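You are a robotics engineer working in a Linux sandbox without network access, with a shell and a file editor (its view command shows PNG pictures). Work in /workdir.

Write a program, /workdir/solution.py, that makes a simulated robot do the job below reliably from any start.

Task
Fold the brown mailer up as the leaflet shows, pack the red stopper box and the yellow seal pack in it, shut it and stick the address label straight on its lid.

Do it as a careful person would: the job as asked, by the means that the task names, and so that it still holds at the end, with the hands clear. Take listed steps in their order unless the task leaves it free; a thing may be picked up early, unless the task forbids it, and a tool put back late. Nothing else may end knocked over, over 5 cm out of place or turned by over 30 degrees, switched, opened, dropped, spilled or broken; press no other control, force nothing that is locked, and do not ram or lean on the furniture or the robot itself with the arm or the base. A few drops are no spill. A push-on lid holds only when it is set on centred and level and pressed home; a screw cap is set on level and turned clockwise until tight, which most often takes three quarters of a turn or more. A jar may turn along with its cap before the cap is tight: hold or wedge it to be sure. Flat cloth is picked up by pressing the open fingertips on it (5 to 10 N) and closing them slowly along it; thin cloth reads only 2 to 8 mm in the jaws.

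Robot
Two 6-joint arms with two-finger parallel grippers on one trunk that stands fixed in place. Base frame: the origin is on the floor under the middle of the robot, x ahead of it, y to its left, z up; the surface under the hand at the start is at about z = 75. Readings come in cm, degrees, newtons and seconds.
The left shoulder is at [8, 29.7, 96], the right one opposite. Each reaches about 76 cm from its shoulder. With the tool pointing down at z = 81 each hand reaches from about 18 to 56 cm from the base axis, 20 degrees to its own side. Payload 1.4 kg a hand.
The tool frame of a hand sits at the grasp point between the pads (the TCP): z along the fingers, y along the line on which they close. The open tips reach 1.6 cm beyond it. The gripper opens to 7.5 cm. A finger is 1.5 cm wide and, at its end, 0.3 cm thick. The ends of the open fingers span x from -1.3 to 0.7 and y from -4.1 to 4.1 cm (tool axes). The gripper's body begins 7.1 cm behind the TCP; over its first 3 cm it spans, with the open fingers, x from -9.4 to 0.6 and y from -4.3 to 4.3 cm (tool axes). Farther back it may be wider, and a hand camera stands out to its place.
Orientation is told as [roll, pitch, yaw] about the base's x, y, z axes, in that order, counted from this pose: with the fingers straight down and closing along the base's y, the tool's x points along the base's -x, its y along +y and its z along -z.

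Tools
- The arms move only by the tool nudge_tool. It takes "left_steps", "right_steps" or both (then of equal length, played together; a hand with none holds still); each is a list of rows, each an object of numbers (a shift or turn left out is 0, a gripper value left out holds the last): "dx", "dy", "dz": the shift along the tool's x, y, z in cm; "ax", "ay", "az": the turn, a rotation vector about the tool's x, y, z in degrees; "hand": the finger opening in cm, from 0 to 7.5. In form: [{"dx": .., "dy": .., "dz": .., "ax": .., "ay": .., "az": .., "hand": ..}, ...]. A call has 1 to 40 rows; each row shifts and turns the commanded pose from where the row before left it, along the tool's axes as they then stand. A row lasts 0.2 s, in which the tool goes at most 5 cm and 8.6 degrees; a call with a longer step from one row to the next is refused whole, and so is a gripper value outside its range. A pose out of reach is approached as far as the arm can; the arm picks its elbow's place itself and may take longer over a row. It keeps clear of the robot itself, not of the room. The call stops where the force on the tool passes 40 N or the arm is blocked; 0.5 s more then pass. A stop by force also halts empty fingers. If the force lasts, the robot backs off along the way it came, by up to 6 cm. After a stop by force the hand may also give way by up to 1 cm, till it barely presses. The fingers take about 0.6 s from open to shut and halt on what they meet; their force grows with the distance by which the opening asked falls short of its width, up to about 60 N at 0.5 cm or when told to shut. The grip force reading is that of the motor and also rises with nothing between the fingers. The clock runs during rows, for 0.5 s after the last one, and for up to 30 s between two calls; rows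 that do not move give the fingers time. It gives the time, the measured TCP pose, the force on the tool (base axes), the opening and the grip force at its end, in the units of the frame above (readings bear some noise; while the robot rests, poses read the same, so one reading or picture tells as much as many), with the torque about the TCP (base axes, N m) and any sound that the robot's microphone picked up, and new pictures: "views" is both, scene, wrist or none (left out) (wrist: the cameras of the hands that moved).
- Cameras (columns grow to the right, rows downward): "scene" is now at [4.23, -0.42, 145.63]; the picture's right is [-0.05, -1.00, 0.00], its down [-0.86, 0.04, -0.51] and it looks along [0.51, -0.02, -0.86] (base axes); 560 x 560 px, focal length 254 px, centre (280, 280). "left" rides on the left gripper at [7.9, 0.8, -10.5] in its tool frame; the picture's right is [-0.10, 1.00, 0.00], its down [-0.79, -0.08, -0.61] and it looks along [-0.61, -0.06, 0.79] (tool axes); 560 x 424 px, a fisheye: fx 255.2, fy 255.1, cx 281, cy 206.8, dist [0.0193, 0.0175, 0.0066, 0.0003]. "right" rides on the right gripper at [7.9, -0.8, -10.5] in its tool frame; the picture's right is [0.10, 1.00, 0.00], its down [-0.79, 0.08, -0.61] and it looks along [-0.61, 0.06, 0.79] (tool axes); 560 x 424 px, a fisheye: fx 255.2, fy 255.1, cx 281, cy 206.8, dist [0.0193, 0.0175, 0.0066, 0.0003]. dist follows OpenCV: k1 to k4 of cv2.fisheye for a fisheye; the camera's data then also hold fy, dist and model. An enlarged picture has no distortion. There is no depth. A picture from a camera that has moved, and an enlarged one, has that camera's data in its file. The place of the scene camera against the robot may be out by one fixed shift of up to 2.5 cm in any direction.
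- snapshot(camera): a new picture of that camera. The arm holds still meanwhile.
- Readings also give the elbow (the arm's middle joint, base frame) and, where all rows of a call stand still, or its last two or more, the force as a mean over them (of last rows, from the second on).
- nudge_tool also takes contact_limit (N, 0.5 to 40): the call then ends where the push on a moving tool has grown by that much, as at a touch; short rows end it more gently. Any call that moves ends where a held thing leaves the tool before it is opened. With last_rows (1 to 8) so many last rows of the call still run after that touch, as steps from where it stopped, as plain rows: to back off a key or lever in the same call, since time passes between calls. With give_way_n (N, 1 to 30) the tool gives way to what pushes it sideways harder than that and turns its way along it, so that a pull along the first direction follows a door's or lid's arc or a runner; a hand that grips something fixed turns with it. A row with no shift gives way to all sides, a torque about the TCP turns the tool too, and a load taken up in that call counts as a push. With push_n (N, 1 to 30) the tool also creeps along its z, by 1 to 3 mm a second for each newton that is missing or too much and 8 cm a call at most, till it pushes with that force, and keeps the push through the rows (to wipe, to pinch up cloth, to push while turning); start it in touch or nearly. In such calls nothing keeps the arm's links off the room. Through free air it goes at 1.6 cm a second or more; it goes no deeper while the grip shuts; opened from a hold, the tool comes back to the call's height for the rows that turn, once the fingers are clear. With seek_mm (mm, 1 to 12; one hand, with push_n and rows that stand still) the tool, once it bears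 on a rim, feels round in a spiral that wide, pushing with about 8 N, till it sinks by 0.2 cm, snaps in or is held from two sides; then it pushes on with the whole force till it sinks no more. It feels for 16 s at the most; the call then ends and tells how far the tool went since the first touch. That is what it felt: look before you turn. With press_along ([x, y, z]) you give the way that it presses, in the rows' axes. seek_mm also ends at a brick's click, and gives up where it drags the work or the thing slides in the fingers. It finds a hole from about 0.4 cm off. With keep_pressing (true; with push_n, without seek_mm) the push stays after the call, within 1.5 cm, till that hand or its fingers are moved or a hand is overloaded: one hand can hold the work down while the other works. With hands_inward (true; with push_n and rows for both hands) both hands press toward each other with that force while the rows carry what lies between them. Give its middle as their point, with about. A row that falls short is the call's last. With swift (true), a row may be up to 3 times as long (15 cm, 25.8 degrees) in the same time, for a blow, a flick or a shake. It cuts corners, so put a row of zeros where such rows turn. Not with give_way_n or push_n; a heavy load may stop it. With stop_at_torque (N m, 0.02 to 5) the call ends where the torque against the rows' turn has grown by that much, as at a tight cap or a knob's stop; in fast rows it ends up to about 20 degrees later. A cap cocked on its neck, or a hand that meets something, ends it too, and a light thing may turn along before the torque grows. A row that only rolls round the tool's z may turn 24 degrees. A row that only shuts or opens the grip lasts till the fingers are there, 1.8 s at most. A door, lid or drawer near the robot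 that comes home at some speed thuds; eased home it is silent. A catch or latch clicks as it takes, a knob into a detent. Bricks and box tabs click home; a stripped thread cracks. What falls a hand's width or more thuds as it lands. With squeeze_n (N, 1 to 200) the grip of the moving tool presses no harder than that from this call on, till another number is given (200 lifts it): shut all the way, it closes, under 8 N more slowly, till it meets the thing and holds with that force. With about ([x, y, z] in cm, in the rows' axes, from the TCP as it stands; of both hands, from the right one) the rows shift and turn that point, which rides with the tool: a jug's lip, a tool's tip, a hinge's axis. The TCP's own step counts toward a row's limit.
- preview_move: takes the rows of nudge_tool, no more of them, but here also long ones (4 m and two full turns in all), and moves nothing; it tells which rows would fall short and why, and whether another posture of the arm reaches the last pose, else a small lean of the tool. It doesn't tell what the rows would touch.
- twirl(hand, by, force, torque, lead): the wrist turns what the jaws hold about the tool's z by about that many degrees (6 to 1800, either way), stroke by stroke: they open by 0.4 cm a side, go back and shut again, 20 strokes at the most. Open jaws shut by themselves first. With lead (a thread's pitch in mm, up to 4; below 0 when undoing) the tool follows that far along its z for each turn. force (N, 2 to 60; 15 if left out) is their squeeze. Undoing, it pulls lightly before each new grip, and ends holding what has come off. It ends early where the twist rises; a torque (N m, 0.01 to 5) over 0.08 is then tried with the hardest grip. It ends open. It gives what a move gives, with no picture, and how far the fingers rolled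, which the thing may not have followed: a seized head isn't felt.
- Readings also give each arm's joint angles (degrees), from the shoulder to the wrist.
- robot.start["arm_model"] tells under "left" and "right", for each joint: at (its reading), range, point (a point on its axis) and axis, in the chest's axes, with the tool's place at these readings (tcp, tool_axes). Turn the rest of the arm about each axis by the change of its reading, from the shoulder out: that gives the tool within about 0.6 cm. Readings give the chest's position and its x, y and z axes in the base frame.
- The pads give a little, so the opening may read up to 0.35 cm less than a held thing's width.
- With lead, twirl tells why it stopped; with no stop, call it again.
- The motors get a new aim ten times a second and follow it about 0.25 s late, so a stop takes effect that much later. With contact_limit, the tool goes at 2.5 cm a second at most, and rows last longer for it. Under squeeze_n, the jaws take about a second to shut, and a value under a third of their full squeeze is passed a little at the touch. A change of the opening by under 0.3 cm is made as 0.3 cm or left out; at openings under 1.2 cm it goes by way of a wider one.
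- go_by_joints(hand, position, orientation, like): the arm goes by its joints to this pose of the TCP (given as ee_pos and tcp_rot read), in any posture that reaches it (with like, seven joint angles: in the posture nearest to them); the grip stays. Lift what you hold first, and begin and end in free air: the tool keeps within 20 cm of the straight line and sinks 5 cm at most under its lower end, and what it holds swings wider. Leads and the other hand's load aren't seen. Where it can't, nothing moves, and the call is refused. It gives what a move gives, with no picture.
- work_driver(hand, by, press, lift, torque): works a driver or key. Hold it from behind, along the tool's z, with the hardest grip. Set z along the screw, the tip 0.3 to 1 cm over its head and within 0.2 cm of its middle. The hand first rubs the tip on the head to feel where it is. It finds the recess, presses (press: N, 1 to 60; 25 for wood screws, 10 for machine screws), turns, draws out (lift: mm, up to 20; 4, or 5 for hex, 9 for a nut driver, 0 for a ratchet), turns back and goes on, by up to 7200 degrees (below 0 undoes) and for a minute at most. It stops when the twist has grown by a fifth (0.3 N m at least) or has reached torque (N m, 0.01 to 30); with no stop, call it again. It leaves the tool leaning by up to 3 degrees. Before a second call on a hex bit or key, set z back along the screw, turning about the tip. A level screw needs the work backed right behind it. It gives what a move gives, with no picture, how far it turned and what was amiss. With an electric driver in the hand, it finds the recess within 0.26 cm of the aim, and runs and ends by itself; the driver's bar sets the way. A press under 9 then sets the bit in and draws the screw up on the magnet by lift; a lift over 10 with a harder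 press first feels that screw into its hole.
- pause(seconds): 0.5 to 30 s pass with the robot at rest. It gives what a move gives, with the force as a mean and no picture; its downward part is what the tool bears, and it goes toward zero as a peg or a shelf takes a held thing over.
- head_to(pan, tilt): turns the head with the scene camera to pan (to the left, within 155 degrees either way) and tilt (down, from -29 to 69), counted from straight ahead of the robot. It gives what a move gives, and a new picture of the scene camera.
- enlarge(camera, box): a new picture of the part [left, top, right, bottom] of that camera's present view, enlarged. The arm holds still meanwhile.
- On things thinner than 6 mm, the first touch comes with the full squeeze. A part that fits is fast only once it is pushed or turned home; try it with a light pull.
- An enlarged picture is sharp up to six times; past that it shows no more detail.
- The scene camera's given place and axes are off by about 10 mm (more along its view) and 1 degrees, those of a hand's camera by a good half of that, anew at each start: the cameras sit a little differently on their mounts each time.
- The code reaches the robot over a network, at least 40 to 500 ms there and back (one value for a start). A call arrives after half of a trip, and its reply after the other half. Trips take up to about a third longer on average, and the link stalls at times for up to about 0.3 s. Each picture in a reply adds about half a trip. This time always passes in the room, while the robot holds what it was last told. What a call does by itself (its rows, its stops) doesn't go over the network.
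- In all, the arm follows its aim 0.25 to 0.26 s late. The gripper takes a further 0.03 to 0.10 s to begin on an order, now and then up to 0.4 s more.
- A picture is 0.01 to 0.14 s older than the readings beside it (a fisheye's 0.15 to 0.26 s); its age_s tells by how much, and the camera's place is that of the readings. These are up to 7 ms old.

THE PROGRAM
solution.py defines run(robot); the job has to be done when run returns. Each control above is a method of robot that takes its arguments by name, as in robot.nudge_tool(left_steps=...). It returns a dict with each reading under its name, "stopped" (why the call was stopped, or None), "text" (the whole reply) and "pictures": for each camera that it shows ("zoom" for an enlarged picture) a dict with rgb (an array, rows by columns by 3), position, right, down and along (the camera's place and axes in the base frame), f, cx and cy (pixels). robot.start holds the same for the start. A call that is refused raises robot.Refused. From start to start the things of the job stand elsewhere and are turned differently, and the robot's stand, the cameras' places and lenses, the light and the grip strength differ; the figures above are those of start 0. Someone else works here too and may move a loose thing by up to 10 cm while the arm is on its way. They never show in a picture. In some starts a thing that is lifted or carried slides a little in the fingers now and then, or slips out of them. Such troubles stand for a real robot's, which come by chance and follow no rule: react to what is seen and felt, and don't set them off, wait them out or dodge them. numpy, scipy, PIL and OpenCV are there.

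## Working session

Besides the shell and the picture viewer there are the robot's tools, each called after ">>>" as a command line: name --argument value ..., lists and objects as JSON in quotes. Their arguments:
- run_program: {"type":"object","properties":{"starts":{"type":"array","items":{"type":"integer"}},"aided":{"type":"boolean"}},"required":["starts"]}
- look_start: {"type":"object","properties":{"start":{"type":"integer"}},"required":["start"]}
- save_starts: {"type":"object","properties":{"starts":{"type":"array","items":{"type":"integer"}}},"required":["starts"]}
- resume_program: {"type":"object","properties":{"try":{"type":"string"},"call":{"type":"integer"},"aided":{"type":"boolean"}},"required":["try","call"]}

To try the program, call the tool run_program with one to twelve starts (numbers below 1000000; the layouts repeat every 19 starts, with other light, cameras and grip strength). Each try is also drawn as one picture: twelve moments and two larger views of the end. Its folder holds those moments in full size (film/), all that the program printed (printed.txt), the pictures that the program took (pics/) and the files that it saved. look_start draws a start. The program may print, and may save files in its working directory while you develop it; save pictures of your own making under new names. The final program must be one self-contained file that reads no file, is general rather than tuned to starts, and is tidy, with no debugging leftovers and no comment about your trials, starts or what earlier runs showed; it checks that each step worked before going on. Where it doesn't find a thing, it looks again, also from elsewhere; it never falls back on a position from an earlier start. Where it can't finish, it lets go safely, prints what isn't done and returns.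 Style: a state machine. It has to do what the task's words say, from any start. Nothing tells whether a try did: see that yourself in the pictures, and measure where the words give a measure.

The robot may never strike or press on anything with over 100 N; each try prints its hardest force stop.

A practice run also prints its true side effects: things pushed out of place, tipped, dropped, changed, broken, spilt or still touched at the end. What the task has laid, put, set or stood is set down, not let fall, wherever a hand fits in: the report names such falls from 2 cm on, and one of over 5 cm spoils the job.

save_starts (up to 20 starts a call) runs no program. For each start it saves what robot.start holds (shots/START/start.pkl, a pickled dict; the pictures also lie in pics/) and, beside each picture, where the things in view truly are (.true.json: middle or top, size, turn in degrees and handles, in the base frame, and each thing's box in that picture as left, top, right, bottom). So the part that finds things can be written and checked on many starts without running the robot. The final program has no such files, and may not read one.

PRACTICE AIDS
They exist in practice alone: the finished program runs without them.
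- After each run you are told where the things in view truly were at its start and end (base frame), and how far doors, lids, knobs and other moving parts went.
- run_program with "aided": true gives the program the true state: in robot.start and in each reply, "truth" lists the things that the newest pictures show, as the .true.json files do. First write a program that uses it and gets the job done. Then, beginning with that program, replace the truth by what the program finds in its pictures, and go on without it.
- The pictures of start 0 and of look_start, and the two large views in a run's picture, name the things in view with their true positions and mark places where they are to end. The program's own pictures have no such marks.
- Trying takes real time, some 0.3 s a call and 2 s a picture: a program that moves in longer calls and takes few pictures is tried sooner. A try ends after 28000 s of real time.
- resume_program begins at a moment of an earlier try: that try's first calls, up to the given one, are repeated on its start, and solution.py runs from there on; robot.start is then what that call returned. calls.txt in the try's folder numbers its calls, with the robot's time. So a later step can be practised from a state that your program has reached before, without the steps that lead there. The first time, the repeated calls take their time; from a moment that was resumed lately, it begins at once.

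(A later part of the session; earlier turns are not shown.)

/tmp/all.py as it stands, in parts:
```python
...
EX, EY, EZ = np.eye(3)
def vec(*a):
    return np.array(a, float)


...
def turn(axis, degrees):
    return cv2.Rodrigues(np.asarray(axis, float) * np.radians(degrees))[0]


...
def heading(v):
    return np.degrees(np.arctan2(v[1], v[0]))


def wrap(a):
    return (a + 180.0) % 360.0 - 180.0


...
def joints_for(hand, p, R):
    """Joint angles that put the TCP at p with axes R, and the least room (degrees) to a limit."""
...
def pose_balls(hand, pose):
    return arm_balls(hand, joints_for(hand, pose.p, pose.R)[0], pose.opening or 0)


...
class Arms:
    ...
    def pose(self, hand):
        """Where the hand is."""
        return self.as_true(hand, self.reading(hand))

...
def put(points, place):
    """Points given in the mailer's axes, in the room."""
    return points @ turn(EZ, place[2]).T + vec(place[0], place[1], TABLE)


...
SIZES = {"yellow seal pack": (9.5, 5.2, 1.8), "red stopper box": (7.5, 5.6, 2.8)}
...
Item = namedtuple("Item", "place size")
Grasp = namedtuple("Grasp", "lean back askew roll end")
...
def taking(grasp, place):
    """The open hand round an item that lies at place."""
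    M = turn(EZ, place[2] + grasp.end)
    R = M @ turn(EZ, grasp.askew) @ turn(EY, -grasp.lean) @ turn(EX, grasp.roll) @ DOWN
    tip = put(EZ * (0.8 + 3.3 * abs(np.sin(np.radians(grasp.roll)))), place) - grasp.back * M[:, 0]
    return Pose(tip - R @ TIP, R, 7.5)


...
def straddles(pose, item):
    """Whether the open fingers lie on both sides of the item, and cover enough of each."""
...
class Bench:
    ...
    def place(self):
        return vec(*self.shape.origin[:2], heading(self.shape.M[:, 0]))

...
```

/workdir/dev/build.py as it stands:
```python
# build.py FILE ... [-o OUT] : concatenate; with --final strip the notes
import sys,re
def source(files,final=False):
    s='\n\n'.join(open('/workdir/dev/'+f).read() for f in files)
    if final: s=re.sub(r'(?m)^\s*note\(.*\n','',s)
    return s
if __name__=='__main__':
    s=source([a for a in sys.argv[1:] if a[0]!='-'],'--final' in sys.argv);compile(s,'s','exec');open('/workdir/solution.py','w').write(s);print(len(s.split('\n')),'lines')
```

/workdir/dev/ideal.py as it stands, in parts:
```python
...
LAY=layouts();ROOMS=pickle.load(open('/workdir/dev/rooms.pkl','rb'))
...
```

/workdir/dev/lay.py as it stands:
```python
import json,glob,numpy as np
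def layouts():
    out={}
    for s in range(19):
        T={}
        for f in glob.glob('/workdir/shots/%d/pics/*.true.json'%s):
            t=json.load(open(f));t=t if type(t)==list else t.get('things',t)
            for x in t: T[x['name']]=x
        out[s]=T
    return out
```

```bash
cd /workdir; ls runs | tail -20; ls runs/040_start19 runs/040_start19/pics | head -60; cat dev/rp.py
```

```text
039_start17
039_start2
039_start3
039_start6
039_start7
039_start8
039_start9
040_start19
040_start20
040_start21
040_start23
040_start24
040_start25
040_start27
040_start29
040_start31
040_start32
040_start34
040_start36
041_start9
runs/040_start19:
calls.txt
film
film.png
log.pkl
log.txt
pics
printed.txt
solution.py
states.pkl

runs/040_start19/pics:
000_left.json
000_left.png
000_right.json
000_right.png
000_scene.json
000_scene.png
004_scene.json
004_scene.png
005_zoom.json
005_zoom.png
007_left.json
007_left.png
010_left.json
010_left.png
013_left.json
013_left.png
017_right.json
017_right.png
019_right.json
019_right.png
022_right.json
022_right.png
024_zoom.json
024_zoom.png
025_scene.json
025_scene.png
026_zoom.json
026_zoom.png
027_scene.json
027_scene.png
028_zoom.json
028_zoom.png
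029_scene.json
029_scene.png
030_zoom.json
030_zoom.png
034_zoom.json
034_zoom.png
035_zoom.json
035_zoom.png
036_zoom.json
036_zoom.png
039_zoom.json
039_zoom.png
043_zoom.json
043_zoom.png
050_zoom.json
050_zoom.png
# replay a logged run's survey offline: python rp.py RUN...
import sys,pickle,time,traceback;sys.path.insert(0,'/workdir/dev')
from build import source
_src=source(['fin/%s.py'%f for f in 'a_core b_shape c_arms d_plan e_eyes f_moves g_job'.split()]);open('/tmp/all.py','w').write(_src);exec(compile(_src,'/tmp/all.py','exec'))
def fmt(a): return ' '.join('%.2f'%x if isinstance(x,(float,np.floating)) else str(np.round(x,1).tolist()).replace(' ','') if isinstance(x,np.ndarray) else str(x) for x in a)
SHOW=('stations','TROUBLE','item','label','calibrated')
def note(*a):
    if a[0] in SHOW: print('    ',fmt(a)[:150])
class Replay:
    class Refused(Exception): pass
    def __init__(s,L,i=0): s.L=L;s.i=i;s.start=dict(L[max(i-1,0)][2])
    def __getattr__(s,name):
        def call(**k):
            if name in('nudge_tool','go_by_joints'):
                j=s.i
                while j<len(s.L) and s.L[j][0] in('nudge_tool','go_by_joints'): j+=1
                s.i=j;return {**s.L[j-1][2],'stopped':None}
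            for j in range(s.i,len(s.L)):
                n,a,r=s.L[j]
                if n==name and (n!='enlarge' or abs(np.array(a['box'])-k['box']).max()<14) and (n=='enlarge' or a==k):
                    if j<s.i+3: s.i=j+1
                    return r
            if name=='enlarge':
                p=dict([r for n,a,r in s.L[:s.i] if n=='head_to'][-1]['pictures']['scene']);l,t,r,b=k['box'];q=560/(r-l);print('     (upscaled)')
                p.update(rgb=cv2.resize(p['rgb'][t:b,l:r],(560,560),interpolation=cv2.INTER_CUBIC),f=p['f']*q,cx=(p['cx']-l)*q,cy=(p['cy']-t)*q);return dict(pictures=dict(zoom=p))
            return [r for n,a,r in s.L[:s.i] if n==name][-1]
        return call
def survey(run):
    L=pickle.load(open('/workdir/runs/%s/log.pkl'%run,'rb'));J=Job(Replay(L));J.park()
    try: J.survey()
    except Trouble as t: print('     TROUBLE',t)
    return J,L
if __name__=='__main__':
    ROOMS=pickle.load(open('/workdir/dev/rooms.pkl','rb'))
    for run in sys.argv[1:]:
        print(run);t=time.time();J,L=survey(run);print('     %.0fs'%(time.time()-t))
        if J.room: ROOMS[int(run.split('start')[1])%19]=(J.room.outline,J.room.fixed)
    pickle.dump(ROOMS,open('/workdir/dev/rooms.pkl','wb'))
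```

```bash
cd /workdir/runs; grep -h "out of reach" 040*/log.txt | cut -c1-260 | head -20; python - <<'E'
import pickle,glob
for f in sorted(glob.glob('/workdir/runs/040*/log.pkl')):
    L=pickle.load(open(f,'rb'))
    for i,(n,a,r) in enumerate(L):
        for k,v in r.items():
            if 'reach' in k: print(f[14:26],i,k,'=>',v, len(next(iter(a.values()))), r['stopped'])
E
```

```text
101   !! right hand out of reach, approached as far as the arm can row 2 (row 2: the arm would meet the robot's body; short by 0.5 cm and 0.0 degrees)
32   !! left hand out of reach, approached as far as the arm can row 2 (row 2: the arm would meet the robot's body; short by 0.9 cm and 0.0 degrees)
32 TROUBLE a pose was out of reach
42   !! left hand out of reach, approached as far as the arm can row 2 (row 2: the arm would meet the robot's body; short by 0.8 cm and 0.0 degrees)
42 TROUBLE a pose was out of reach
52   !! left hand out of reach, approached as far as the arm can row 2 (row 2: the arm would meet the robot's body; short by 0.8 cm and 0.0 degrees)
52 TROUBLE a pose was out of reach
136   !! right hand out of reach, approached as far as the arm can row 7 (row 7: the arm would meet the other arm; short by 0.7 cm and 1.0 degrees)
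136 TROUBLE a pose was out of reach
161   !! left hand out of reach, approached as far as the arm can row 38 (row 38: the arm would meet the other arm; short by 0.2 cm and 4.0 degrees)
161 TROUBLE a pose was out of reach
104   !! right hand out of reach, approached as far as the arm can row 3 (row 3: the arm would meet the robot's body; short by 0.4 cm and 0.0 degrees)
104 TROUBLE a pose was out of reach
040_start23/ 100 right hand out of reach, approached as far as the arm can => row 2 (row 2: the arm would meet the robot's body; short by 0.5 cm and 0.0 degrees) 9 None
040_start25/ 31 left hand out of reach, approached as far as the arm can => row 2 (row 2: the arm would meet the robot's body; short by 0.9 cm and 0.0 degrees) 5 None
040_start25/ 41 left hand out of reach, approached as far as the arm can => row 2 (row 2: the arm would meet the robot's body; short by 0.8 cm and 0.0 degrees) 5 None
040_start25/ 51 left hand out of reach, approached as far as the arm can => row 2 (row 2: the arm would meet the robot's body; short by 0.8 cm and 0.0 degrees) 5 None
040_start29/ 135 right hand out of reach, approached as far as the arm can => row 7 (row 7: the arm would meet the other arm; short by 0.7 cm and 1.0 degrees) 20 None
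040_start29/ 160 left hand out of reach, approached as far as the arm can => row 38 (row 38: the arm would meet the other arm; short by 0.2 cm and 4.0 degrees) 40 None
040_start34/ 103 right hand out of reach, approached as far as the arm can => row 3 (row 3: the arm would meet the robot's body; short by 0.4 cm and 0.0 degrees) 12 None
```

```bash
cd /workdir/dev; cat gfit.py | head -60; python - <<'E'
import pickle
d=pickle.load(open('/workdir/runs/041_start9/prev.pkl','rb'))
print(type(d), len(d))
print(str(d)[:1500])
E
sed -n 1,60p x4.py
```

```text
import sys;sys.argv=sys.argv[:1]
exec(open('/workdir/dev/rp.py').read().split("if __name__")[0])
np.set_printoptions(suppress=True,precision=1,linewidth=200)
import collections
O1,O2=pickle.load(open('/workdir/runs/041_start9/prev.pkl','rb'))
def parse(r): return [(h,int(n),w,float(s)) for h,n,w,s in re.findall(r'(left|right) hand would fall short: row (\d+)[^(]*\(row \d+: ([^;]*); short by ([\d.]+)',r)]
def group(o):
    n=len(hand_balls(o));return np.array(['f']*(n-18)+['b']*12+['m']*2+['st']*3+['cam']+['w']*3+['fore']*6+['up']*6)
def lerp(a,b,s):
    L=np.linalg.norm(b[0]-a[0]);return Pose(b[0]+(a[0]-b[0])*min(1,s/L),b[1],b[2])
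B1=[];why=collections.Counter();FREE=[]
for W,r in O1:
    m=parse(r)
    if not m: why['none' if 'REF' not in r else 'ref']+=1;FREE.append(Pose(*W[-1]));continue
    h,n,w,s=m[0];why[w,n>8]+=1
    if n>8 and 'body' in w: B1.append(lerp(W[n-2],W[n-1],s))
B2=[];FREE2=[]
for W,r,k in O2:
    m=sorted(parse(r),key=lambda x:x[1])
    if not m: why['none2']+=1;FREE2.append([Pose(*W[x][-1]) for x in SIDE]);continue
    h,n,w,s=m[0];why[2,w,n>8]+=1
    if n>8 and 'other' in w:
        S={x:max([q[3] for q in m if q[0]==x and q[1]==n]+[0]) for x in SIDE};B2.append(([lerp(W[x][n-2],W[x][n-1],S[x]) for x in SIDE],k))
if __name__=='__main__':
    print(why)
    C=collections.defaultdict(list)
    for P in B1:
        c,rad=pose_balls('left',P);dx,dz=c[:-6,0]-DECK[0],c[:-6,2]-DECK[1];deck=np.hypot(np.maximum(dx,0),np.maximum(dz,0))+np.minimum(np.maximum(dx,dz),0)-rad[:-6]
        i=deck.argmin();o=own_room(c,rad,'left');C[group(P.opening)[i] if deck[i]-2.5<=o+1e-6 else 'arm',P.opening].append(o)
    for k,v in sorted(C.items(),key=lambda x:-len(x[1])): print(k,len(v),np.percentile(v,(0,10,50,90,100)))
    C=collections.defaultdict(list)
    for (a,b),k in B2:
        A,Bb=pose_balls('left',a),pose_balls('right',b);D=cdist(A[0],Bb[0])-A[1][:,None]-Bb[1];i,j=np.unravel_index(D.argmin(),D.shape);C[k].append((D.min(),'-'.join(sorted((group(a.opening)[i],group(b.opening)[j])))))
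    for k,v in sorted(C.items()): print(k,len(v),np.percentile([x[0] for x in v],(0,10,50,90,100)),collections.Counter(x[1] for x in v).most_common(3))
<class 'tuple'> 2
([([(array([22.7173924 , 40.64828529, 99.21947983]), array([[-0.99982513, -0.01710688,  0.00755461],
       [-0.01720962,  0.99975734, -0.01375135],
       [-0.00731754, -0.01387896, -0.99987691]]), np.float64(7.5)), (array([23.38847005, 41.32530417, 98.40958932]), array([[-0.99929396, -0.03408998,  0.01579387],
       [-0.03450969,  0.99903658, -0.02711085],
       [-0.01485445, -0.02763675, -0.99950766]]), np.float64(7.5)), (array([24.01163147, 42.02802339, 97.57131992]), array([[-0.99839663, -0.05093195,  0.02470039],
       [-0.05189486,  0.99784916, -0.04004975],
       [-0.02260745, -0.04126736, -0.99889234]]), np.float64(7.5)), (array([24.58547033, 42.75332756, 96.70570013]), array([[-0.99712317, -0.06761618,  0.0342556 ],
       [-0.06935905,  0.99620724, -0.05254003],
       [-0.03057313, -0.05476481, -0.99803111]]), np.float64(7.5)), (array([25.10877975, 43.49803133, 95.8137943 ]), array([[-0.9954636 , -0.08412687,  0.04443982],
       [-0.08689549,  0.99412368, -0.06455448],
       [-0.03874791, -0.06812325, -0.99692418]]), np.float64(7.5)), (array([25.58055575, 44.25889194, 94.89670125]), array([[-0.99340796, -0.10044907,  0.05523224],
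       [-0.10449668,  0.99161197, -0.07606673],
       [-0.04712812, -0.08133689, -0.99557182]]), np.float64(7.5)), (array([26.        , 45.0326218 , 93.95555295]), array([[-0.99094637, -0.11656868,  0.06661102],
       [-0.12215436,  0.98868619, -0.0870513 ],
       [-0.05570994, -0.0944    , -0.99397437]]), np.float64(7.5)), (arra
def run(robot):
    import pickle
    J=Job(robot);A=J.arms;J.park();g=np.random.default_rng(int(abs(robot.start['left_ee_pos'][0])*100));out=[];out2=[]
    def rows(h,way):
        R=[];last=A.told[h]
        for w in way:
            R.append({**dict(zip(("dx","dy","dz","ax","ay","az"),np.r_[(w.p-last.p)@last.R,rotvec(last.R.T@w.R)].tolist())),'hand':float(w.opening)});last=w
        return R
    def route(h,pose,n=7):
        a,b=joints_for(h,*A.told[h][:2])[0],joints_for(h,*pose[:2])[0]
        return [Pose(*chain(h,q)[2:],pose.opening) for q in np.linspace(a,b,n+1)[1:]]
    side=Side.of('left',np.zeros(3))
    while len(out)<520:
        o=g.choice([0,7.5,7.5])
        if g.random()<.3: R=turn(EZ,g.uniform(-15,15))@side.tool(90,0,g.uniform(30,50),g.uniform(0,30))
        else: R=turn(EZ,g.uniform(-180,180))@turn(EY,-g.uniform(-20,50))@turn(EX,g.uniform(-15,15))@DOWN
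        p=vec(45,g.uniform(-8,50),g.uniform(77,84))
        while p[0]>12 and own_room(*pose_balls('left',Pose(p,R,o)),'left')>5: p[0]-=.5
        d=unit(vec(-1,0,-g.uniform(0,.8)));line=[Pose(p+d*i,R,o) for i in range(12)]
        top=Pose(p+(4,0,10),R,o)
        if min(joints_for('left',w.p,w.R)[1] for w in [top]+line[:9])<3: continue
        way=route('left',top)+line
        try: r=robot.preview_move(left_steps=rows('left',way))['text']
        except robot.Refused as e: r='REF'+str(e)
        out.append(([tuple(w) for w in way],r))
    def pairs(place):
        l,r=sides(place);N=front_wall_needs(place)[:2]+front_ears_needs(place)+left_side_needs(place)+right_side_needs(place)+both_ears_needs(place)+lid_needs(place)
        return [n for n in N if n.other]
    while len(out2)<420:
        N=pairs(vec(g.uniform(38,43),g.uniform(-2,5),0));k=g.integers(len(N));h,poses,other=N[k];b=other[-1];oh=OTHER[h]
        a=sorted([poses[i] for i in g.integers(len(poses),size=3)],key=lambda a:gap(pose_balls(h,a),pose_balls(oh,b)))[0]
        a=Pose(a.p+g.normal(0,1,3)+8*EZ,from_rotvec(g.normal(0,4,3))@a.R,a.opening or 0);b=Pose(b.p+8*EZ,from_rotvec(g.normal(0,4,3))@b.R,b.opening or 0)
        if gap(pose_balls(h,a),pose_balls(oh,b))>8: continue
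        d=unit(vec(0,SIDE[h],0)+g.normal(0,.3,3));steps=np.arange(9,-6,-1.)
        W={h:[shifted(a,d*s/2) for s in steps],oh:[shifted(b,-d*s/2) for s in steps]}
        if min(joints_for(x,w.p,w.R)[1] for x in W for w in W[x][::4])<2: continue
        W={x:route(x,shifted(W[x][0],vec(0,5*SIDE[x],0)))+W[x] for x in W}
        try: r=robot.preview_move(**{x+'_steps':rows(x,W[x]) for x in W})['text']
        except robot.Refused as e: r='REF'+str(e)
        out2.append(({x:[tuple(w) for w in W[x]] for x in W},r,k))
    pickle.dump((out,out2),open('prev.pkl','wb'))
    R=side.tool(0,0,0);p=vec(30,20,76.6)
    A.go('left',*route('left',Pose(p+12*EZ,R,0)),Pose(p+1.5*EZ,R,0));A.go('left',Pose(p-3.5*EZ,R,0),speed=.5)
    def show(t,r): print(t,r['left_ee_pos'],r['left_ft_force'],[v for k,v in r.items() if 'out of' in k],r['stopped'])
    show('pressed',robot.nudge_tool(left_steps=[{}]*2))
    show('guard',robot.nudge_tool(left_steps=[{'dx':.5}]*16))
    show('zero',robot.nudge_tool(left_steps=[{}]*3))
    show('up',robot.nudge_tool(left_steps=[{'dz':-1}]*8))
```

```bash
cd /workdir/runs; cat 041_start9/printed.txt | cut -c1-400; cd ../dev; sed -n 1,80p sim.py | cut -c1-220; cat /tmp/d1.py
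```

```text
pressed [29.99, 19.69, 76.53] [-1.7, 1.7, 31.3] [] None
guard [29.33, 19.67, 76.32] [2.7, 3.5, 33.1] ["row 8 (row 8: the arm would meet the robot's body; short by 0.5 cm and 0.0 degrees)"] None
zero [29.33, 19.67, 76.32] [2.7, 2.4, 33.4] [] None
up [26.62, 20.27, 80.96] [0.3, 0.0, -1.0] [] None
"""Own rough replica of robot + blank, same call interface as the real robot."""
import mujoco, numpy as np, cv2
from core import *
from guard import body_room,arm_room
T=.25
def prism(name,pts,z0=-T/2,z1=T/2):
    v=[(a/100,b/100,z/100) for a,b in pts for z in (z0,z1)]
    return '<mesh name="%s" vertex="%s"/>'%(name,' '.join('%g %g %g'%p for p in v))
def rect(u0,u1,v0,v1): return [(u0,v0),(u1,v0),(u1,v1),(u0,v1)]
def panels():
    P={}  # name: parent, hinge point(u,v), axis, outline, hinge length
    P['front wall']=('',(-6.15,0),(0,1,0),rect(-13.15,-6.3,-9.5,9.5),19)
    P['back wall']=('',(6.15,0),(0,-1,0),rect(6.3,13.23,-9.5,9.5),19)
    P['lid']=('back wall',(13.23,0),(0,-1,0),rect(13.3,25.24,-8.7,8.7),17.4)
    P['tuck flap']=('lid',(25.24,0),(0,-1,0),[(25.3,-8.25),(29.6,-8.25),(31.1,-7.6),(31.8,-6.05),(31.8,6.05),(31.1,7.6),(29.6,8.25),(25.3,8.25)],16.5)
    for h,s in SIDE.items():
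        m=lambda L:[(a,s*b) for a,b in L]
        ear=[(6.45,9.55),(6.45,14.75),(6.8,15.1),(11.4,15.1),(12.8,12.65),(13,9.55)]
        P[h+' front ear']=('front wall',(-9,s*9.48),(s,0,0),m([(-a,b) for a,b in ear]),6.5)
        P[h+' back ear']=('back wall',(9,s*9.48),(s,0,0),m(ear),6.5)
        P[h+' outer wall']=('',(0,s*9.83),(s,0,0),m(rect(-6.27,6.27,9.9,16.92)),12.3)
        P[h+' wall top']=(h+' outer wall',(0,s*16.92),(s,0,0),m(rect(-5.85,5.85,17.05,17.47)),11.7)
        P[h+' inner wall']=(h+' wall top',(0,s*17.6),(s,0,0),m([(-5.85,17.7),(5.85,17.7),(5.55,24.5),(-5.55,24.5)]),11.7)
        P[h+' lid wing']=('lid',(19,s*8.7),(s,0,0),m([(13.5,8.75),(14.1,10.7),(15.3,12.2),(16.9,13.7),(18.6,14.85),(22.4,14.85),(24.55,8.75)]),11)
    return P
P=panels()
def f3(v,k=100): return ' '.join('%g'%(x/k) for x in v)
class Sim:
    class Refused(Exception): pass
    def __init__(s,c=(36,0),yaw=0,mu=.75,mut=.75,kk=.065,back=14,items=(),extra='',seed=0,err=0,hi=172,load=0,muc=.4):
        s.back=back;s.set=np.zeros(len(P));s.snap=.22;rng=np.random.default_rng(seed);A=[];names=[]
        def body(n):
            par,hp,ax,out,L=P[n];pp=P[par][1] if par else (0,0);id=n.replace(' ','_')
            A.append(prism(id,[(a-hp[0],b-hp[1]) for a,b in out]))
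            top=100 if 'wall top' in n else 114 if 'inner' in n else hi
            return '<body name="%s" pos="%s"><joint name="%s" axis="%s" stiffness="%g" damping="%g" armature="2e-5" range="-90 %g"/><geom class="card" type="mesh" mesh="%s"/>%s</body>'%(id,f3((hp[0]-pp[0],hp[1]-pp[1],0))
        blank='<body name="blank" pos="%s" euler="0 0 %g"><freejoint/>%s%s</body>'%(f3((c[0],c[1],75.125)),yaw,''.join('<geom class="card" type="box" pos="%s" size="%s"/>'%(f3((u,v,0)),f3((a,b,T/2))) for u,v,a,b in [(0,0
        arms='';act='';eq=''.join('<connect site1="%stab" site2="%sslot" active="false" solref=".01 1"/>'%(h,h) for h in SIDE)
        sec=[(1.6,-.5,.5,.15),(1.5,-.68,.6,.26),(-1.2,-3.4,.6,.75),(-5.9,-8.1,.6,2.8),(-7.1,-9.3,.6,2.8)]
        for sg in (1,-1):
            for nm,idx in (('a',(0,1,2)),('b',(2,3,4))):
                v=[(x,sg*y,sec[i][0]) for i in idx for x in sec[i][1:3] for y in ((.04,.04+sec[i][3]) if i==0 else (0,sec[i][3]))]
                A.append('<mesh name="f%s%d" vertex="%s"/>'%(nm,sg+1,' '.join(f3(p) for p in v)))
        for h,sg in SIDE.items():
            steps=((6,30*sg,96),(2,0,0),(0,0,26.4),(-6,0,24.5),(0,0,7.4),(0,0,0));hs=(-sg*EZ,EY,EY,EY,-sg*EX,EY)
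            ct='contype="%d" conaffinity="%d"'%((2,5) if sg>0 else (4,3))
            G=['','<geom type="capsule" fromto="0 0 0.05 0 0 .264" size=".035" %s rgba=".9 .9 .9 1" mass="1"/>'%ct,'<geom type="capsule" fromto="-.06 0 0.02 -.06 0 .245" size=".033" %s rgba=".9 .9 .9 1" mass="1"/>'%ct,'<
            x=''
            for i in range(6):
                x+='<body name="%s%d" pos="%s" gravcomp="1"><inertial pos="0 0 %g" mass="%g" diaginertia=".002 .002 .002"/><joint name="%s%d" axis="%s" armature="%g" damping="%g" frictionloss="%g"/>%s'%(h,i,f3(steps[i]),
                act+='<position joint="%s%d" kp="%g"/>'%(h,i,STIFFNESS[i])
            R=axes(-sg*EY,EX)@from_rotvec(rng.normal(0,1,3)*2*err);q=Rotation.from_matrix(R).as_quat(scalar_first=True)
            col='rgba="%s 1"'%('.35 .35 .55' if sg>0 else '.35 .5 .35')
            x+='<body name="%s" pos="%s" quat="%s" gravcomp="1">'%(h,f3(vec(4.4,-16.63*sg,0)+rng.normal(0,1,3)*.15*err),f3(q,1))
            x+='<geom name="%s body" type="box" pos="%s" size="%s" mass=".3" %s %s/>'%(h,f3((-4.4,0,-8.4)),f3((5,4.3,1.3)),ct,col)
            x+='<geom name="%s motor" type="capsule" fromto="%s %s" size=".03" mass=".3" %s %s/>'%(h,f3((-4.4,0,-11)),f3((-4.4,0,-17)),ct,col)
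            x+='<geom name="%s stalk" type="capsule" fromto="%s %s" size=".007" mass=".01" %s %s/>'%(h,f3((0,0,-11)),f3((8.5,.8*sg,-11.5)),ct,col)
            x+='<geom name="%s cam" type="box" pos="%s" euler="0 -37 0" size="%s" mass=".03" %s %s/>'%(h,f3((8.7,.8*sg,-11.5)),f3((1.8,1.8,1.5)),ct,col)
            for k in (1,-1):
                x+='<body gravcomp="1"><joint name="%sf%d" type="slide" axis="0 %d 0" range="0 .0375" damping="300" armature="1"/>'%(h,k+1,k)+''.join('<geom name="%s finger%s%d" type="mesh" mesh="f%s%d" mass=".03" fricti
            arms+=x+'</body>'*7
            act+='<position joint="%sf2" kp="48000" forcerange="-120 120"/>'%h
            eq+='<joint joint1="%sf0" joint2="%sf2" solref=".004 1"/>'%(h,h)
        xml='''<mujoco><option timestep="0.001" cone="elliptic" impratio="40" integrator="implicitfast"/><default><geom solref=".004 1" solimp=".98 .995 .001" friction="%g"/><default class="card"><geom density="%g" rgba=
        s.m=m=mujoco.MjModel.from_xml_string(xml);s.d=d=mujoco.MjData(m)
        m.body_mass[m.body('blank').id]+=load
        s.adr=np.array([m.joint(n.replace(' ','_')).qposadr[0] for n in P])
        s.jid=np.array([m.joint(n.replace(' ','_')).id for n in P]);s.k0=m.jnt_stiffness[s.jid].copy()
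        s.j={h:np.array([m.joint('%s%d'%(h,i)).qposadr[0] for i in range(6)]) for h in SIDE}
        s.a={'left':0,'right':7};s.cmd={};s.open={};s.frames=[];s.film=0;s.touch={};s.view=dict(az=200,el=35,size=50)
        for h,sg in SIDE.items(): s.put(h,vec(28,25*sg,97),DOWN,7.5)
        s.start=s.reply()
    def put(s,h,p,R,o):
        q=np.radians(joints_for(h,p,R)[0]);d=s.d;d.qpos[s.j[h]]=q;d.ctrl[s.a[h]:s.a[h]+7]=np.r_[q,o/200]
        for k in (0,2): d.qpos[s.m.joint('%sf%d'%(h,k)).qposadr[0]]=o/200
        s.cmd[h]=(p,R);s.open[h]=o;mujoco.mj_forward(s.m,d)
    def fold(s,**k):
        for n,a in k.items():
            for i,name in enumerate(P):
                if name.endswith(n.replace('_',' ')): s.d.qpos[s.adr[i]]=np.radians(a[0] if type(a)==tuple else a);r=a[1] if type(a)==tuple else a;s.m.qpos_spring[s.adr[i]]=np.radians(r);s.set[i]=np.radians(r/.58+14)
import sys;sys.argv=sys.argv[:1]
exec(open('/workdir/dev/rp.py').read().split("if __name__")[0])
SHOW=()
J,L=survey('039_start8');R=J.room;print(J.stations,R.outline)
def why(needs):
    for n,(hand,poses,other) in enumerate(needs):
        ch=[(hand,p) for p in poses]+[(OTHER[hand],p) for p in other]
        js=[joints_for(h,*J.arms.as_read(h,p)[:2]) for h,p in ch];i=int(np.argmin([r for q,r in js]))
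        print(n,hand,'joint %.1f'%js[i][1],'@',i,np.round(js[i][0]),'body %.1f'%min(own_room(*arm_balls(h,q,p.opening or 0),h) for (h,p),(q,r) in zip(ch,js)),'fixed %.1f'%min(R.clearance(*pose_balls(h,p)) for h,p in ch),
          'arms %.1f'%min(gap(pose_balls(hand,p),pose_balls(OTHER[hand],other[-1])) for p in poses) if other else '')
for pl in ((43,7,0),(44,6,0),(43,3,0),(42,8,0)):
    pl=vec(*pl);print(pl,R.takes(card_points(OPEN_BOX)[::3],pl,1.5));why(lid_needs(pl));print(' right side');why(right_side_needs(pl))
def draw(J):
    room=J.room;V=J.eyes.overview;X,Y=np.meshgrid(np.arange(100,10,-.2),np.arange(62,-75,-.2),indexing='ij');im=V.sample(V.picture['rgb'],np.stack([X,Y,X*0+75],-1));px=lambda p:(int((62-p[1])/.2),int((100-p[0])/.2))
    cv2.rectangle(im,px(room.outline[0]),px(room.outline[2]),(0,255,0))
    for p in room.fixed[np.argsort(room.fixed[:,2])]: cv2.circle(im,px(p),1,(0,0,255) if p[2]<80 else (255,255,0) if p[2]<83 else (255,0,255),-1)
    cv2.imwrite('/tmp/a.png',im[...,::-1])
draw(J)
```

```bash
cd /workdir/dev; python - <<'E'
import sys;sys.argv=['x']
from ideal import *
for k in range(19):
    T=LAY[k];print(k,end=' ')
    for n in SIZES:
        c=vec(*T[n]['centre'][:2]);d=c-(6,30);print(n[:3],c,'yaw %.0f r %.1f az %.0f rel %.0f'%(wrap(2*T[n]['yaw'])/2,np.linalg.norm(d),heading(d),wrap(2*(T[n]['yaw']-heading(d)))/2),end=' | ')
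    print()
E
grep -v '^[0-9]*    \.' ../runs/040_start36/log.txt | cut -c1-200 | tail -30
```

```text
0 yel [61.6 29.8] yaw 24 r 55.6 az -0 rel 24 | red [49.1 37.3] yaw -15 r 43.7 az 10 rel -25 | 
1 yel [56.3 44.5] yaw -7 r 52.3 az 16 rel -23 | red [39.3 44.2] yaw -78 r 36.2 az 23 rel 79 | 
2 yel [39.1 32.8] yaw -15 r 33.2 az 5 rel -20 | red [23.8 29.3] yaw -47 r 17.8 az -2 rel -45 | 
3 yel [39.7 36.7] yaw 28 r 34.4 az 11 rel 17 | red [55.6 21.3] yaw 11 r 50.4 az -10 rel 21 | 
4 yel [55.2 39. ] yaw 68 r 50.0 az 10 rel 58 | red [40.1 37. ] yaw -24 r 34.8 az 12 rel -36 | 
5 yel [35.5 28.3] yaw 17 r 29.5 az -3 rel 20 | red [47.2 12.9] yaw -14 r 44.6 az -23 rel 9 | 
6 yel [52.5 33. ] yaw 44 r 46.6 az 4 rel 40 | red [20.7 21.5] yaw -82 r 17.0 az -30 rel -52 | 
7 yel [64.3 23.8] yaw 73 r 58.6 az -6 rel 79 | red [31.4 26.4] yaw -50 r 25.7 az -8 rel -42 | 
8 yel [63.4 29.9] yaw 33 r 57.4 az -0 rel 33 | red [46.4 30.1] yaw -48 r 40.4 az 0 rel -48 | 
9 yel [71.4 25.8] yaw -42 r 65.5 az -4 rel -38 | red [49.5 30.2] yaw -14 r 43.5 az 0 rel -14 | 
10 yel [43.4 25.2] yaw 5 r 37.7 az -7 rel 12 | red [47.5 13.5] yaw -29 r 44.7 az -22 rel -7 | 
11 yel [51.8 33.5] yaw 13 r 45.9 az 4 rel 9 | red [69.1 27. ] yaw 55 r 63.2 az -3 rel 58 | 
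12 yel [62.  17.2] yaw -81 r 57.4 az -13 rel -68 | red [39.8 24.2] yaw -13 r 34.3 az -10 rel -3 | 
13 yel [24.1 38.3] yaw -60 r 19.9 az 25 rel -85 | red [43.3 37.6] yaw -1 r 38.1 az 12 rel -13 | 
14 yel [49.7 22.2] yaw -68 r 44.4 az -10 rel -58 | red [35.9 31.1] yaw -17 r 29.9 az 2 rel -19 | 
15 yel [50.8 46.7] yaw -82 r 47.8 az 20 rel 78 | red [24.4 46.2] yaw -32 r 24.5 az 41 rel -73 | 
16 yel [66.2 35.9] yaw -28 r 60.5 az 6 rel -34 | red [47.7 32.6] yaw -5 r 41.8 az 4 rel -9 | 
17 yel [75.7 12.2] yaw -44 r 71.9 az -14 rel -30 | red [53.2 23.1] yaw 5 r 47.7 az -8 rel 13 | 
18 yel [47.1 26.1] yaw -67 r 41.3 az -5 rel -62 | red [58.  17.6] yaw 12 r 53.5 az -13 rel 25 | 
214   T M [38.2,-1.2,75.1] 1.0 0; Lwall  82; Rbear 92; Linner 97
214   look 0.74 [38.2,-1.1,1.4] back wall 89 left outer wall 91 left wall top 91 left inner wall 98
214 == roll_right_side 1 t 497.90
215   look 0.73 [38.2,-1.1,1.4] right outer wall -1 right wall top 2 right inner wall -0
215 route left 3 0
217   look 0.69 [38.2,-1.1,1.5]
222   T M [43.6,5.9,75.2] -2.0 0; Linner 98; Lwall  83
222   look 0.72 [43.5,5.9,-0.7]
227   T M [43.8,6.0,75.4] -1.0 2; Rinner 5; Rwall  6; Router 11
227   look 0.70 [43.8,6.3,0.5] right outer wall 12
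229   T M [44.0,6.8,75.1] -1.0 0; Linner 97; Rwall  98; Rinner 10; Rfear 90; Router 90
229   look 0.64 [43.9,6.7,0.4] right wall top 87 right inner wall 10
232   T M [44.3,7.1,75.2] 0.0 0; Rinner 108; Linner 98; Rbear 90; Rwall  72
232   look 0.72 [44.2,7.0,1.6]
234   !! heard click, click
240 == roll_right_side 2 t 556.80
243   T M [44.2,6.9,75.1] 0.0 0; Linner 97; fwall 89
243   look 0.76 [44.1,6.9,1.1] right outer wall 91 right wall top 91 right inner wall 96
243 == pack 1 t 565.50
244   look 0.76 [44.1,6.9,1.1]
245 item yellow seal pack [77.4,12.8,-61.7] 1.80 1.02
245 seat yellow seal pack [28.9,37.9,-0.1,10.7]
245 aside yellow seal pack None [77.4,12.8,-61.7] None
245 TROUBLE found no way to take the yellow seal pack
245 == pack 2 t 565.50
246   look 0.76 [44.1,6.9,1.1]
247 item yellow seal pack [77.4,12.8,-61.7] 1.80 1.02
247 seat yellow seal pack [28.9,37.9,-0.1,10.7]
247 aside yellow seal pack None [77.4,12.8,-61.7] None
247 TROUBLE found no way to take the yellow seal pack
```

```bash
cd /workdir/dev; grep -n -A22 "aside\|item yellow" ../runs/040_start36/log.txt | cut -c1-170 | sed -n 1,75p; python - <<'E'
import sys,glob,json
for s in (17,36,207):
    for f in glob.glob('/workdir/shots/%d/**/*scene*.true.json'%s,recursive=True):
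        d=json.load(open(f)); d=d if isinstance(d,list) else d.get('things',d)
        print(s,[ (t['name'],t['centre'],t['yaw']) for t in d if 'yellow' in t['name'] and 'centre' in t])
E
```

```text
28:23 item yellow seal pack [75.5,12.6,-43.2] 1.80 1.00
29-25 item red stopper box [52.8,23.1,6.3] 2.80 1.02
30-25 stations [43.0,2.0,0.0] [36.0,0.0,0.0] [44.0,6.0,0.0] [39.0,0.0,0.0] [44.0,6.0,0.0]
31-25 == fold_back_ears 1 t 58.00
32-26    . l t62 tip [21.9,40.1,98.2] F [0.2,-1.2,-0.4] o 0.00
33-27    . r t63 tip [21.8,-40.1,98.3] F [-1.0,1.1,-1.4] o 0.00
34-28   look 0.69 [41.4,-2.7,9.6] left back ear 2 right back ear 2
35:29 item yellow seal pack [75.5,12.6,-43.3] 1.80 1.01
36:29 aside yellow seal pack ('left', Grasp(lean=52, back=4, askew=12, roll=0, end=0)) [75.5,12.6,-43.3] [65.5,26.0,-3.8]
37-30    . l t71 tip [72.4,15.5,80.3] F [-7.8,1.3,0.7] o 7.49
38-31    . l t73 tip [72.7,15.5,76.3] F [4.8,0.5,-0.1] o 7.49
39-32    . l t74 tip [72.7,15.5,75.7] F [-3.6,0.6,1.1] o 7.49
40-33    . l t79 tip [72.7,15.3,75.4] F [7.8,-0.1,-1.2] o 0.00
41-33 TROUBLE did not get the yellow seal pack squarely
42-34    . l t80 tip [72.6,15.4,75.3] F [-1.7,1.0,0.6] o 0.00
43-35    . l t81 tip [72.6,15.4,75.3] F [-1.0,0.5,0.4] o 0.00
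44-36    . l t83 tip [69.1,17.3,81.9] F [-4.0,0.2,-0.7] o 0.00
45-37    . l t88 tip [22.0,40.0,98.4] F [1.2,-0.3,1.3] o 0.00
46-37 == fold_back_ears 2 t 88.40
47-38   T red st [52.5,23.3,76.4] -169.0 0; yellow [77.7,12.4,75.9] -63.0 0
48-38   look 0.69 [41.4,-2.7,9.6] left back ear 2 right back ear 2
49:39 item yellow seal pack [77.5,12.8,-61.8] 1.80 1.01
50-40 item red stopper box [52.1,23.2,11.7] 2.80 1.02
51:40 aside red stopper box ('left', Grasp(lean=30, back=0, askew=0, roll=0, end=0)) [52.1,23.2,11.7] [58.0,24.5,-6.0]
52-41    . l t96 tip [52.1,23.3,80.4] F [-1.7,0.1,0.9] o 7.49
53-42    . l t98 tip [52.4,23.3,76.1] F [1.1,-0.5,1.3] o 7.49
54-43    . l t99 tip [52.1,23.3,75.8] F [0.2,1.0,1.2] o 7.49
55-44    . l t101 tip [52.0,23.3,75.7] F [1.7,-0.7,-0.8] o 5.47
56-45    . l t103 tip [51.8,23.3,80.8] F [2.6,-0.4,-1.7] o 5.47
57-46    . l t104 tip [57.8,24.5,81.1] F [-4.8,-0.1,0.3] o 5.47
58-47    . l t105 tip [58.1,24.6,81.4] F [2.9,-0.4,-1.1] o 5.47
59-48    . l t107 tip [58.2,24.5,76.8] F [1.6,-0.3,-0.6] o 5.47
60-49    . l t108 tip [58.0,24.5,75.9] F [-0.8,0.8,-0.2] o 5.47
61-50    . l t110 tip [57.9,24.5,75.9] F [-0.3,0.1,0.1] o 7.45
62-51    . l t111 tip [57.8,24.6,80.7] F [-3.2,-0.8,-1.7] o 7.45
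63-52    . l t115 tip [22.3,40.1,98.5] F [1.5,0.0,1.2] o 0.00
64-53    . r t120 tip [50.5,-6.8,84.0] F [-4.5,-2.5,-1.1] o 0.00
65-54   T red st [58.5,24.3,76.4] 172.0 0
66-54   look 0.69 [41.4,-2.7,9.6]
67-55    . r t122 tip [50.9,-6.9,76.8] F [1.2,-0.2,-0.6] o 0.00
68-56    . r t126 tip [50.4,-7.1,75.0] F [1.5,-1.0,15.2] o 0.00
69-57   T M [41.4,-2.8,75.2] 9.0 0
70-57   look 0.68 [41.4,-2.7,9.6]
71-58    . l t132 tip [47.5,11.2,77.1] F [0.0,0.1,0.8] o 7.49
72-59    . l t136 tip [47.4,9.6,75.6] F [-3.7,5.6,4.6] o 7.49
73-60    . l t140 tip [47.6,8.5,77.7] F [3.5,0.6,1.0] o 7.49
--
85:70 item yellow seal pack [77.5,12.8,-61.7] 1.80 1.01
86-71 item red stopper box [58.1,24.4,-6.6] 2.80 1.02
87-72    . l t175 tip [50.6,8.5,83.9] F [3.6,-0.5,0.5] o 3.99
88-73   T Lbear 93
89-73   look 0.69 [41.4,-2.7,9.6]
90-74    . l t177 tip [50.8,8.6,78.0] F [-2.1,1.7,0.8] o 3.99
91-75    . l t178 tip [50.8,8.5,78.0] F [-0.4,0.5,0.9] o 0.19
92-76    . l t179 tip [49.5,9.4,78.2] F [4.1,-3.1,-0.1] o 0.23
93-77    . l t181 tip [47.0,10.8,78.2] F [3.8,-1.8,0.9] o 0.23
94-78   T M [36.1,1.0,75.1] 0.0 0; Lbear 88; bwall 2; lid -1
95-78   look 0.57 [36.1,1.0,0.3]
96-79    . l t182 tip [45.9,11.7,78.1] F [1.9,-2.0,1.3] o 0.23
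97-80   T M [34.9,2.0,75.2] -1.0 0
98-80   look 0.54 [34.9,2.0,-0.5]
99-81    . l t184 tip [45.9,11.6,78.1] F [-1.2,0.8,0.7] o 0.19
100-82    . l t186 tip [45.9,11.6,78.1] F [0.3,0.2,0.8] o 3.00
101-83    . l t187 tip [45.8,11.6,85.6] F [-1.4,1.5,-1.7] o 3.00
102-83 == fold_back_ears 4 t 187.20
103-84    . l t191 tip [22.3,40.1,98.0] F [3.1,0.2,1.1] o 0.00
104-85   T M [34.9,2.0,75.1] -1.0 0
105-85   look 0.54 [34.8,2.0,-0.4] left back ear 89 right back ear 2
106:86 item yellow seal pack [77.5,12.8,-61.7] 1.80 1.01
107-87 item red stopper box [58.1,24.4,-6.5] 2.80 1.02
108-88    . l t200 tip [43.2,7.5,84.1] F [-4.3,1.4,0.1] o 0.00
109-89   T bwall 1
110-89   look 0.54 [34.8,2.0,-0.4]
111-90    . l t202 tip [43.4,7.5,76.9] F [0.7,-0.4,0.8] o 0.00
112-91    . l t205 tip [43.2,7.8,75.2] F [-1.8,0.3,14.3] o 0.00
17 [('yellow seal pack', [75.7, 12.2, 75.9], -44.0)]
```

```bash
cd /workdir/dev; python - <<'E'
import sys;sys.argv=['x']
from ideal import *
for k,n in ((17,'yellow seal pack'),(9,'yellow seal pack'),(11,'red stopper box')):
    T=LAY[k];it=Item(vec(*T[n]['centre'][:2],wrap(2*T[n]['yaw'])/2),SIZES[n]);out=[]
    for g in itertools.starmap(Grasp,itertools.product((38,45,48,52),np.arange(0,4.1,.5),(0,6,12,17,22,-6,-12,-22),(0,10,-10,15,-15),(0,))):
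        p=taking(g,it.place);q,room=joints_for('left',p.p,p.R)
        if room<0.5 or not straddles(p,it): continue
        tips=[(p.p+p.R@vec(0,s*2.6,1.6)-put(np.zeros(3),it.place))@turn(EZ,it.place[2]) for s in(1,-1)]
        c,r=pose_balls('left',p)
        out.append((round(min(t[0] for t in tips)+it.size[0]/2,2),round(room,1),round((c[:,2]-r).min()-75,1),tuple(map(float,g))))
    print(k);[print('  ',o) for o in sorted(out,reverse=True)[:10]]
E
```

```text
17
   (np.float64(1.99), np.float64(4.2), np.float64(-0.6), (52.0, 2.0, 17.0, 0.0, 0.0))
   (np.float64(1.78), np.float64(7.1), np.float64(-0.6), (52.0, 2.0, 22.0, 0.0, 0.0))
   (np.float64(1.71), np.float64(4.2), np.float64(-0.6), (52.0, 2.5, 12.0, 0.0, 0.0))
   (np.float64(1.49), np.float64(8.4), np.float64(-0.6), (52.0, 2.5, 17.0, 0.0, 0.0))
   (np.float64(1.48), np.float64(1.5), np.float64(-0.6), (52.0, 3.0, 6.0, 0.0, 0.0))
   (np.float64(1.28), np.float64(11.3), np.float64(-0.6), (52.0, 2.5, 22.0, 0.0, 0.0))
   (np.float64(1.21), np.float64(8.3), np.float64(-0.6), (52.0, 3.0, 12.0, 0.0, 0.0))
   (np.float64(0.99), np.float64(12.5), np.float64(-0.6), (52.0, 3.0, 17.0, 0.0, 0.0))
   (np.float64(0.98), np.float64(5.4), np.float64(-0.6), (52.0, 3.5, 6.0, 0.0, 0.0))
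   (np.float64(0.78), np.float64(15.5), np.float64(-0.6), (52.0, 3.0, 22.0, 0.0, 0.0))
9
   (np.float64(4.75), np.float64(17.1), np.float64(-0.6), (52.0, 0.0, 0.0, 0.0, 0.0))
   (np.float64(4.75), np.float64(6.0), np.float64(0.5), (48.0, 0.0, 0.0, 0.0, 0.0))
   (np.float64(4.48), np.float64(28.2), np.float64(-0.6), (52.0, 0.0, 6.0, 0.0, 0.0))
   (np.float64(4.48), np.float64(16.3), np.float64(0.5), (48.0, 0.0, 6.0, 0.0, 0.0))
   (np.float64(4.48), np.float64(6.9), np.float64(0.5), (45.0, 0.0, 6.0, 0.0, 0.0))
   (np.float64(4.48), np.float64(4.0), np.float64(-0.6), (52.0, 0.0, -6.0, 0.0, 0.0))
   (np.float64(4.25), np.float64(20.4), np.float64(-0.6), (52.0, 0.5, 0.0, 0.0, 0.0))
   (np.float64(4.25), np.float64(9.3), np.float64(0.5), (48.0, 0.5, 0.0, 0.0, 0.0))
   (np.float64(4.25), np.float64(0.6), np.float64(0.5), (45.0, 0.5, 0.0, 0.0, 0.0))
   (np.float64(4.21), np.float64(37.4), np.float64(-0.6), (52.0, 0.0, 12.0, 0.0, 0.0))
11
   (np.float64(3.75), np.float64(21.7), np.float64(-0.0), (52.0, 0.0, 12.0, -15.0, 0.0))
   (np.float64(3.72), np.float64(17.2), np.float64(0.7), (48.0, 0.0, 12.0, -15.0, 0.0))
   (np.float64(3.7), np.float64(6.3), np.float64(0.6), (45.0, 0.0, 6.0, -10.0, 0.0))
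   (np.float64(3.69), np.float64(13.7), np.float64(0.6), (45.0, 0.0, 12.0, -15.0, 0.0))
   (np.float64(3.68), np.float64(10.9), np.float64(0.6), (48.0, 0.0, 6.0, -10.0, 0.0))
   (np.float64(3.66), np.float64(16.8), np.float64(-0.2), (52.0, 0.0, 6.0, -10.0, 0.0))
   (np.float64(3.63), np.float64(5.1), np.float64(0.6), (38.0, 0.0, 12.0, -15.0, 0.0))
   (np.float64(3.6), np.float64(14.6), np.float64(0.6), (38.0, 0.0, 6.0, -15.0, 0.0))
   (np.float64(3.54), np.float64(26.3), np.float64(0.6), (45.0, 0.0, 6.0, -15.0, 0.0))
   (np.float64(3.52), np.float64(31.0), np.float64(0.7), (48.0, 0.0, 6.0, -15.0, 0.0))
```

```bash
cd /workdir/dev; python - <<'E'
import sys;sys.argv=['x']
from ideal import *
def cov(pose,item):
    length, width, height = item.size;o=[]
    grid = np.mgrid[-length / 2:length / 2:0.25, 0:1, 0.1:height:0.25].reshape(3, -1).T
    for s in (1, -1):
        x, y, z = ((put(grid + EY * s * width / 2, item.place) - pose.p) @ pose.R).T
        c=(z < 1.6) & (x < 0.6) & (x > z - 2.2);o+=[c.sum(),round(np.abs(y[c]).max(),1) if c.any() else 0]
    return o
for n in SIZES:
  it=Item(vec(50,30,0),SIZES[n]);print(n)
  for g in [(30,0,0,0,0),(0,0,0,0,0),(-12,0,0,0,0),(30,0,22,0,0),(30,0,12,10,0),(30,0,0,10,0),(52,0,0,0,0),(52,2,17,0,0),(52,2,22,0,0),(52,3,0,0,0),(52,3,12,0,0),(52,3,22,0,0),(52,4,12,0,0),(30,3,0,0,0)]:
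    print('  ',g,[float(x) for x in cov(taking(Grasp(*g),it.place),it)])
E
```

```text
yellow seal pack
   (30, 0, 0, 0, 0) [24.0, 2.6, 24.0, 2.6]
   (0, 0, 0, 0, 0) [26.0, 2.6, 26.0, 2.6]
   (-12, 0, 0, 0, 0) [29.0, 2.6, 29.0, 2.6]
   (30, 0, 22, 0, 0) [26.0, 3.3, 25.0, 3.1]
   (30, 0, 12, 10, 0) [1.0, 2.9, 19.0, 2.8]
   (30, 0, 0, 10, 0) [1.0, 2.7, 19.0, 2.6]
   (52, 0, 0, 0, 0) [30.0, 2.6, 30.0, 2.6]
   (52, 2, 17, 0, 0) [32.0, 3.3, 32.0, 2.8]
   (52, 2, 22, 0, 0) [32.0, 3.4, 33.0, 2.9]
   (52, 3, 0, 0, 0) [30.0, 2.6, 30.0, 2.6]
   (52, 3, 12, 0, 0) [27.0, 2.9, 31.0, 2.7]
   (52, 3, 22, 0, 0) [20.0, 3.1, 33.0, 2.9]
   (52, 4, 12, 0, 0) [10.0, 2.7, 28.0, 2.7]
   (30, 3, 0, 0, 0) [24.0, 2.6, 24.0, 2.6]
red stopper box
   (30, 0, 0, 0, 0) [61.0, 2.8, 61.0, 2.8]
   (0, 0, 0, 0, 0) [68.0, 2.8, 68.0, 2.8]
   (-12, 0, 0, 0, 0) [82.0, 2.8, 82.0, 2.8]
   (30, 0, 22, 0, 0) [65.0, 3.6, 65.0, 3.3]
   (30, 0, 12, 10, 0) [23.0, 3.4, 56.0, 3.0]
   (30, 0, 0, 10, 0) [24.0, 3.1, 55.0, 2.8]
   (52, 0, 0, 0, 0) [79.0, 2.8, 79.0, 2.8]
   (52, 2, 17, 0, 0) [43.0, 3.2, 77.0, 3.0]
   (52, 2, 22, 0, 0) [34.0, 3.3, 82.0, 3.2]
   (52, 3, 0, 0, 0) [38.0, 2.8, 38.0, 2.8]
   (52, 3, 12, 0, 0) [16.0, 2.9, 55.0, 2.9]
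   (52, 3, 22, 0, 0) [1.0, 2.9, 68.0, 3.2]
   (52, 4, 12, 0, 0) [0.0, 0.0, 24.0, 2.9]
   (30, 3, 0, 0, 0) [49.0, 2.8, 49.0, 2.8]
```

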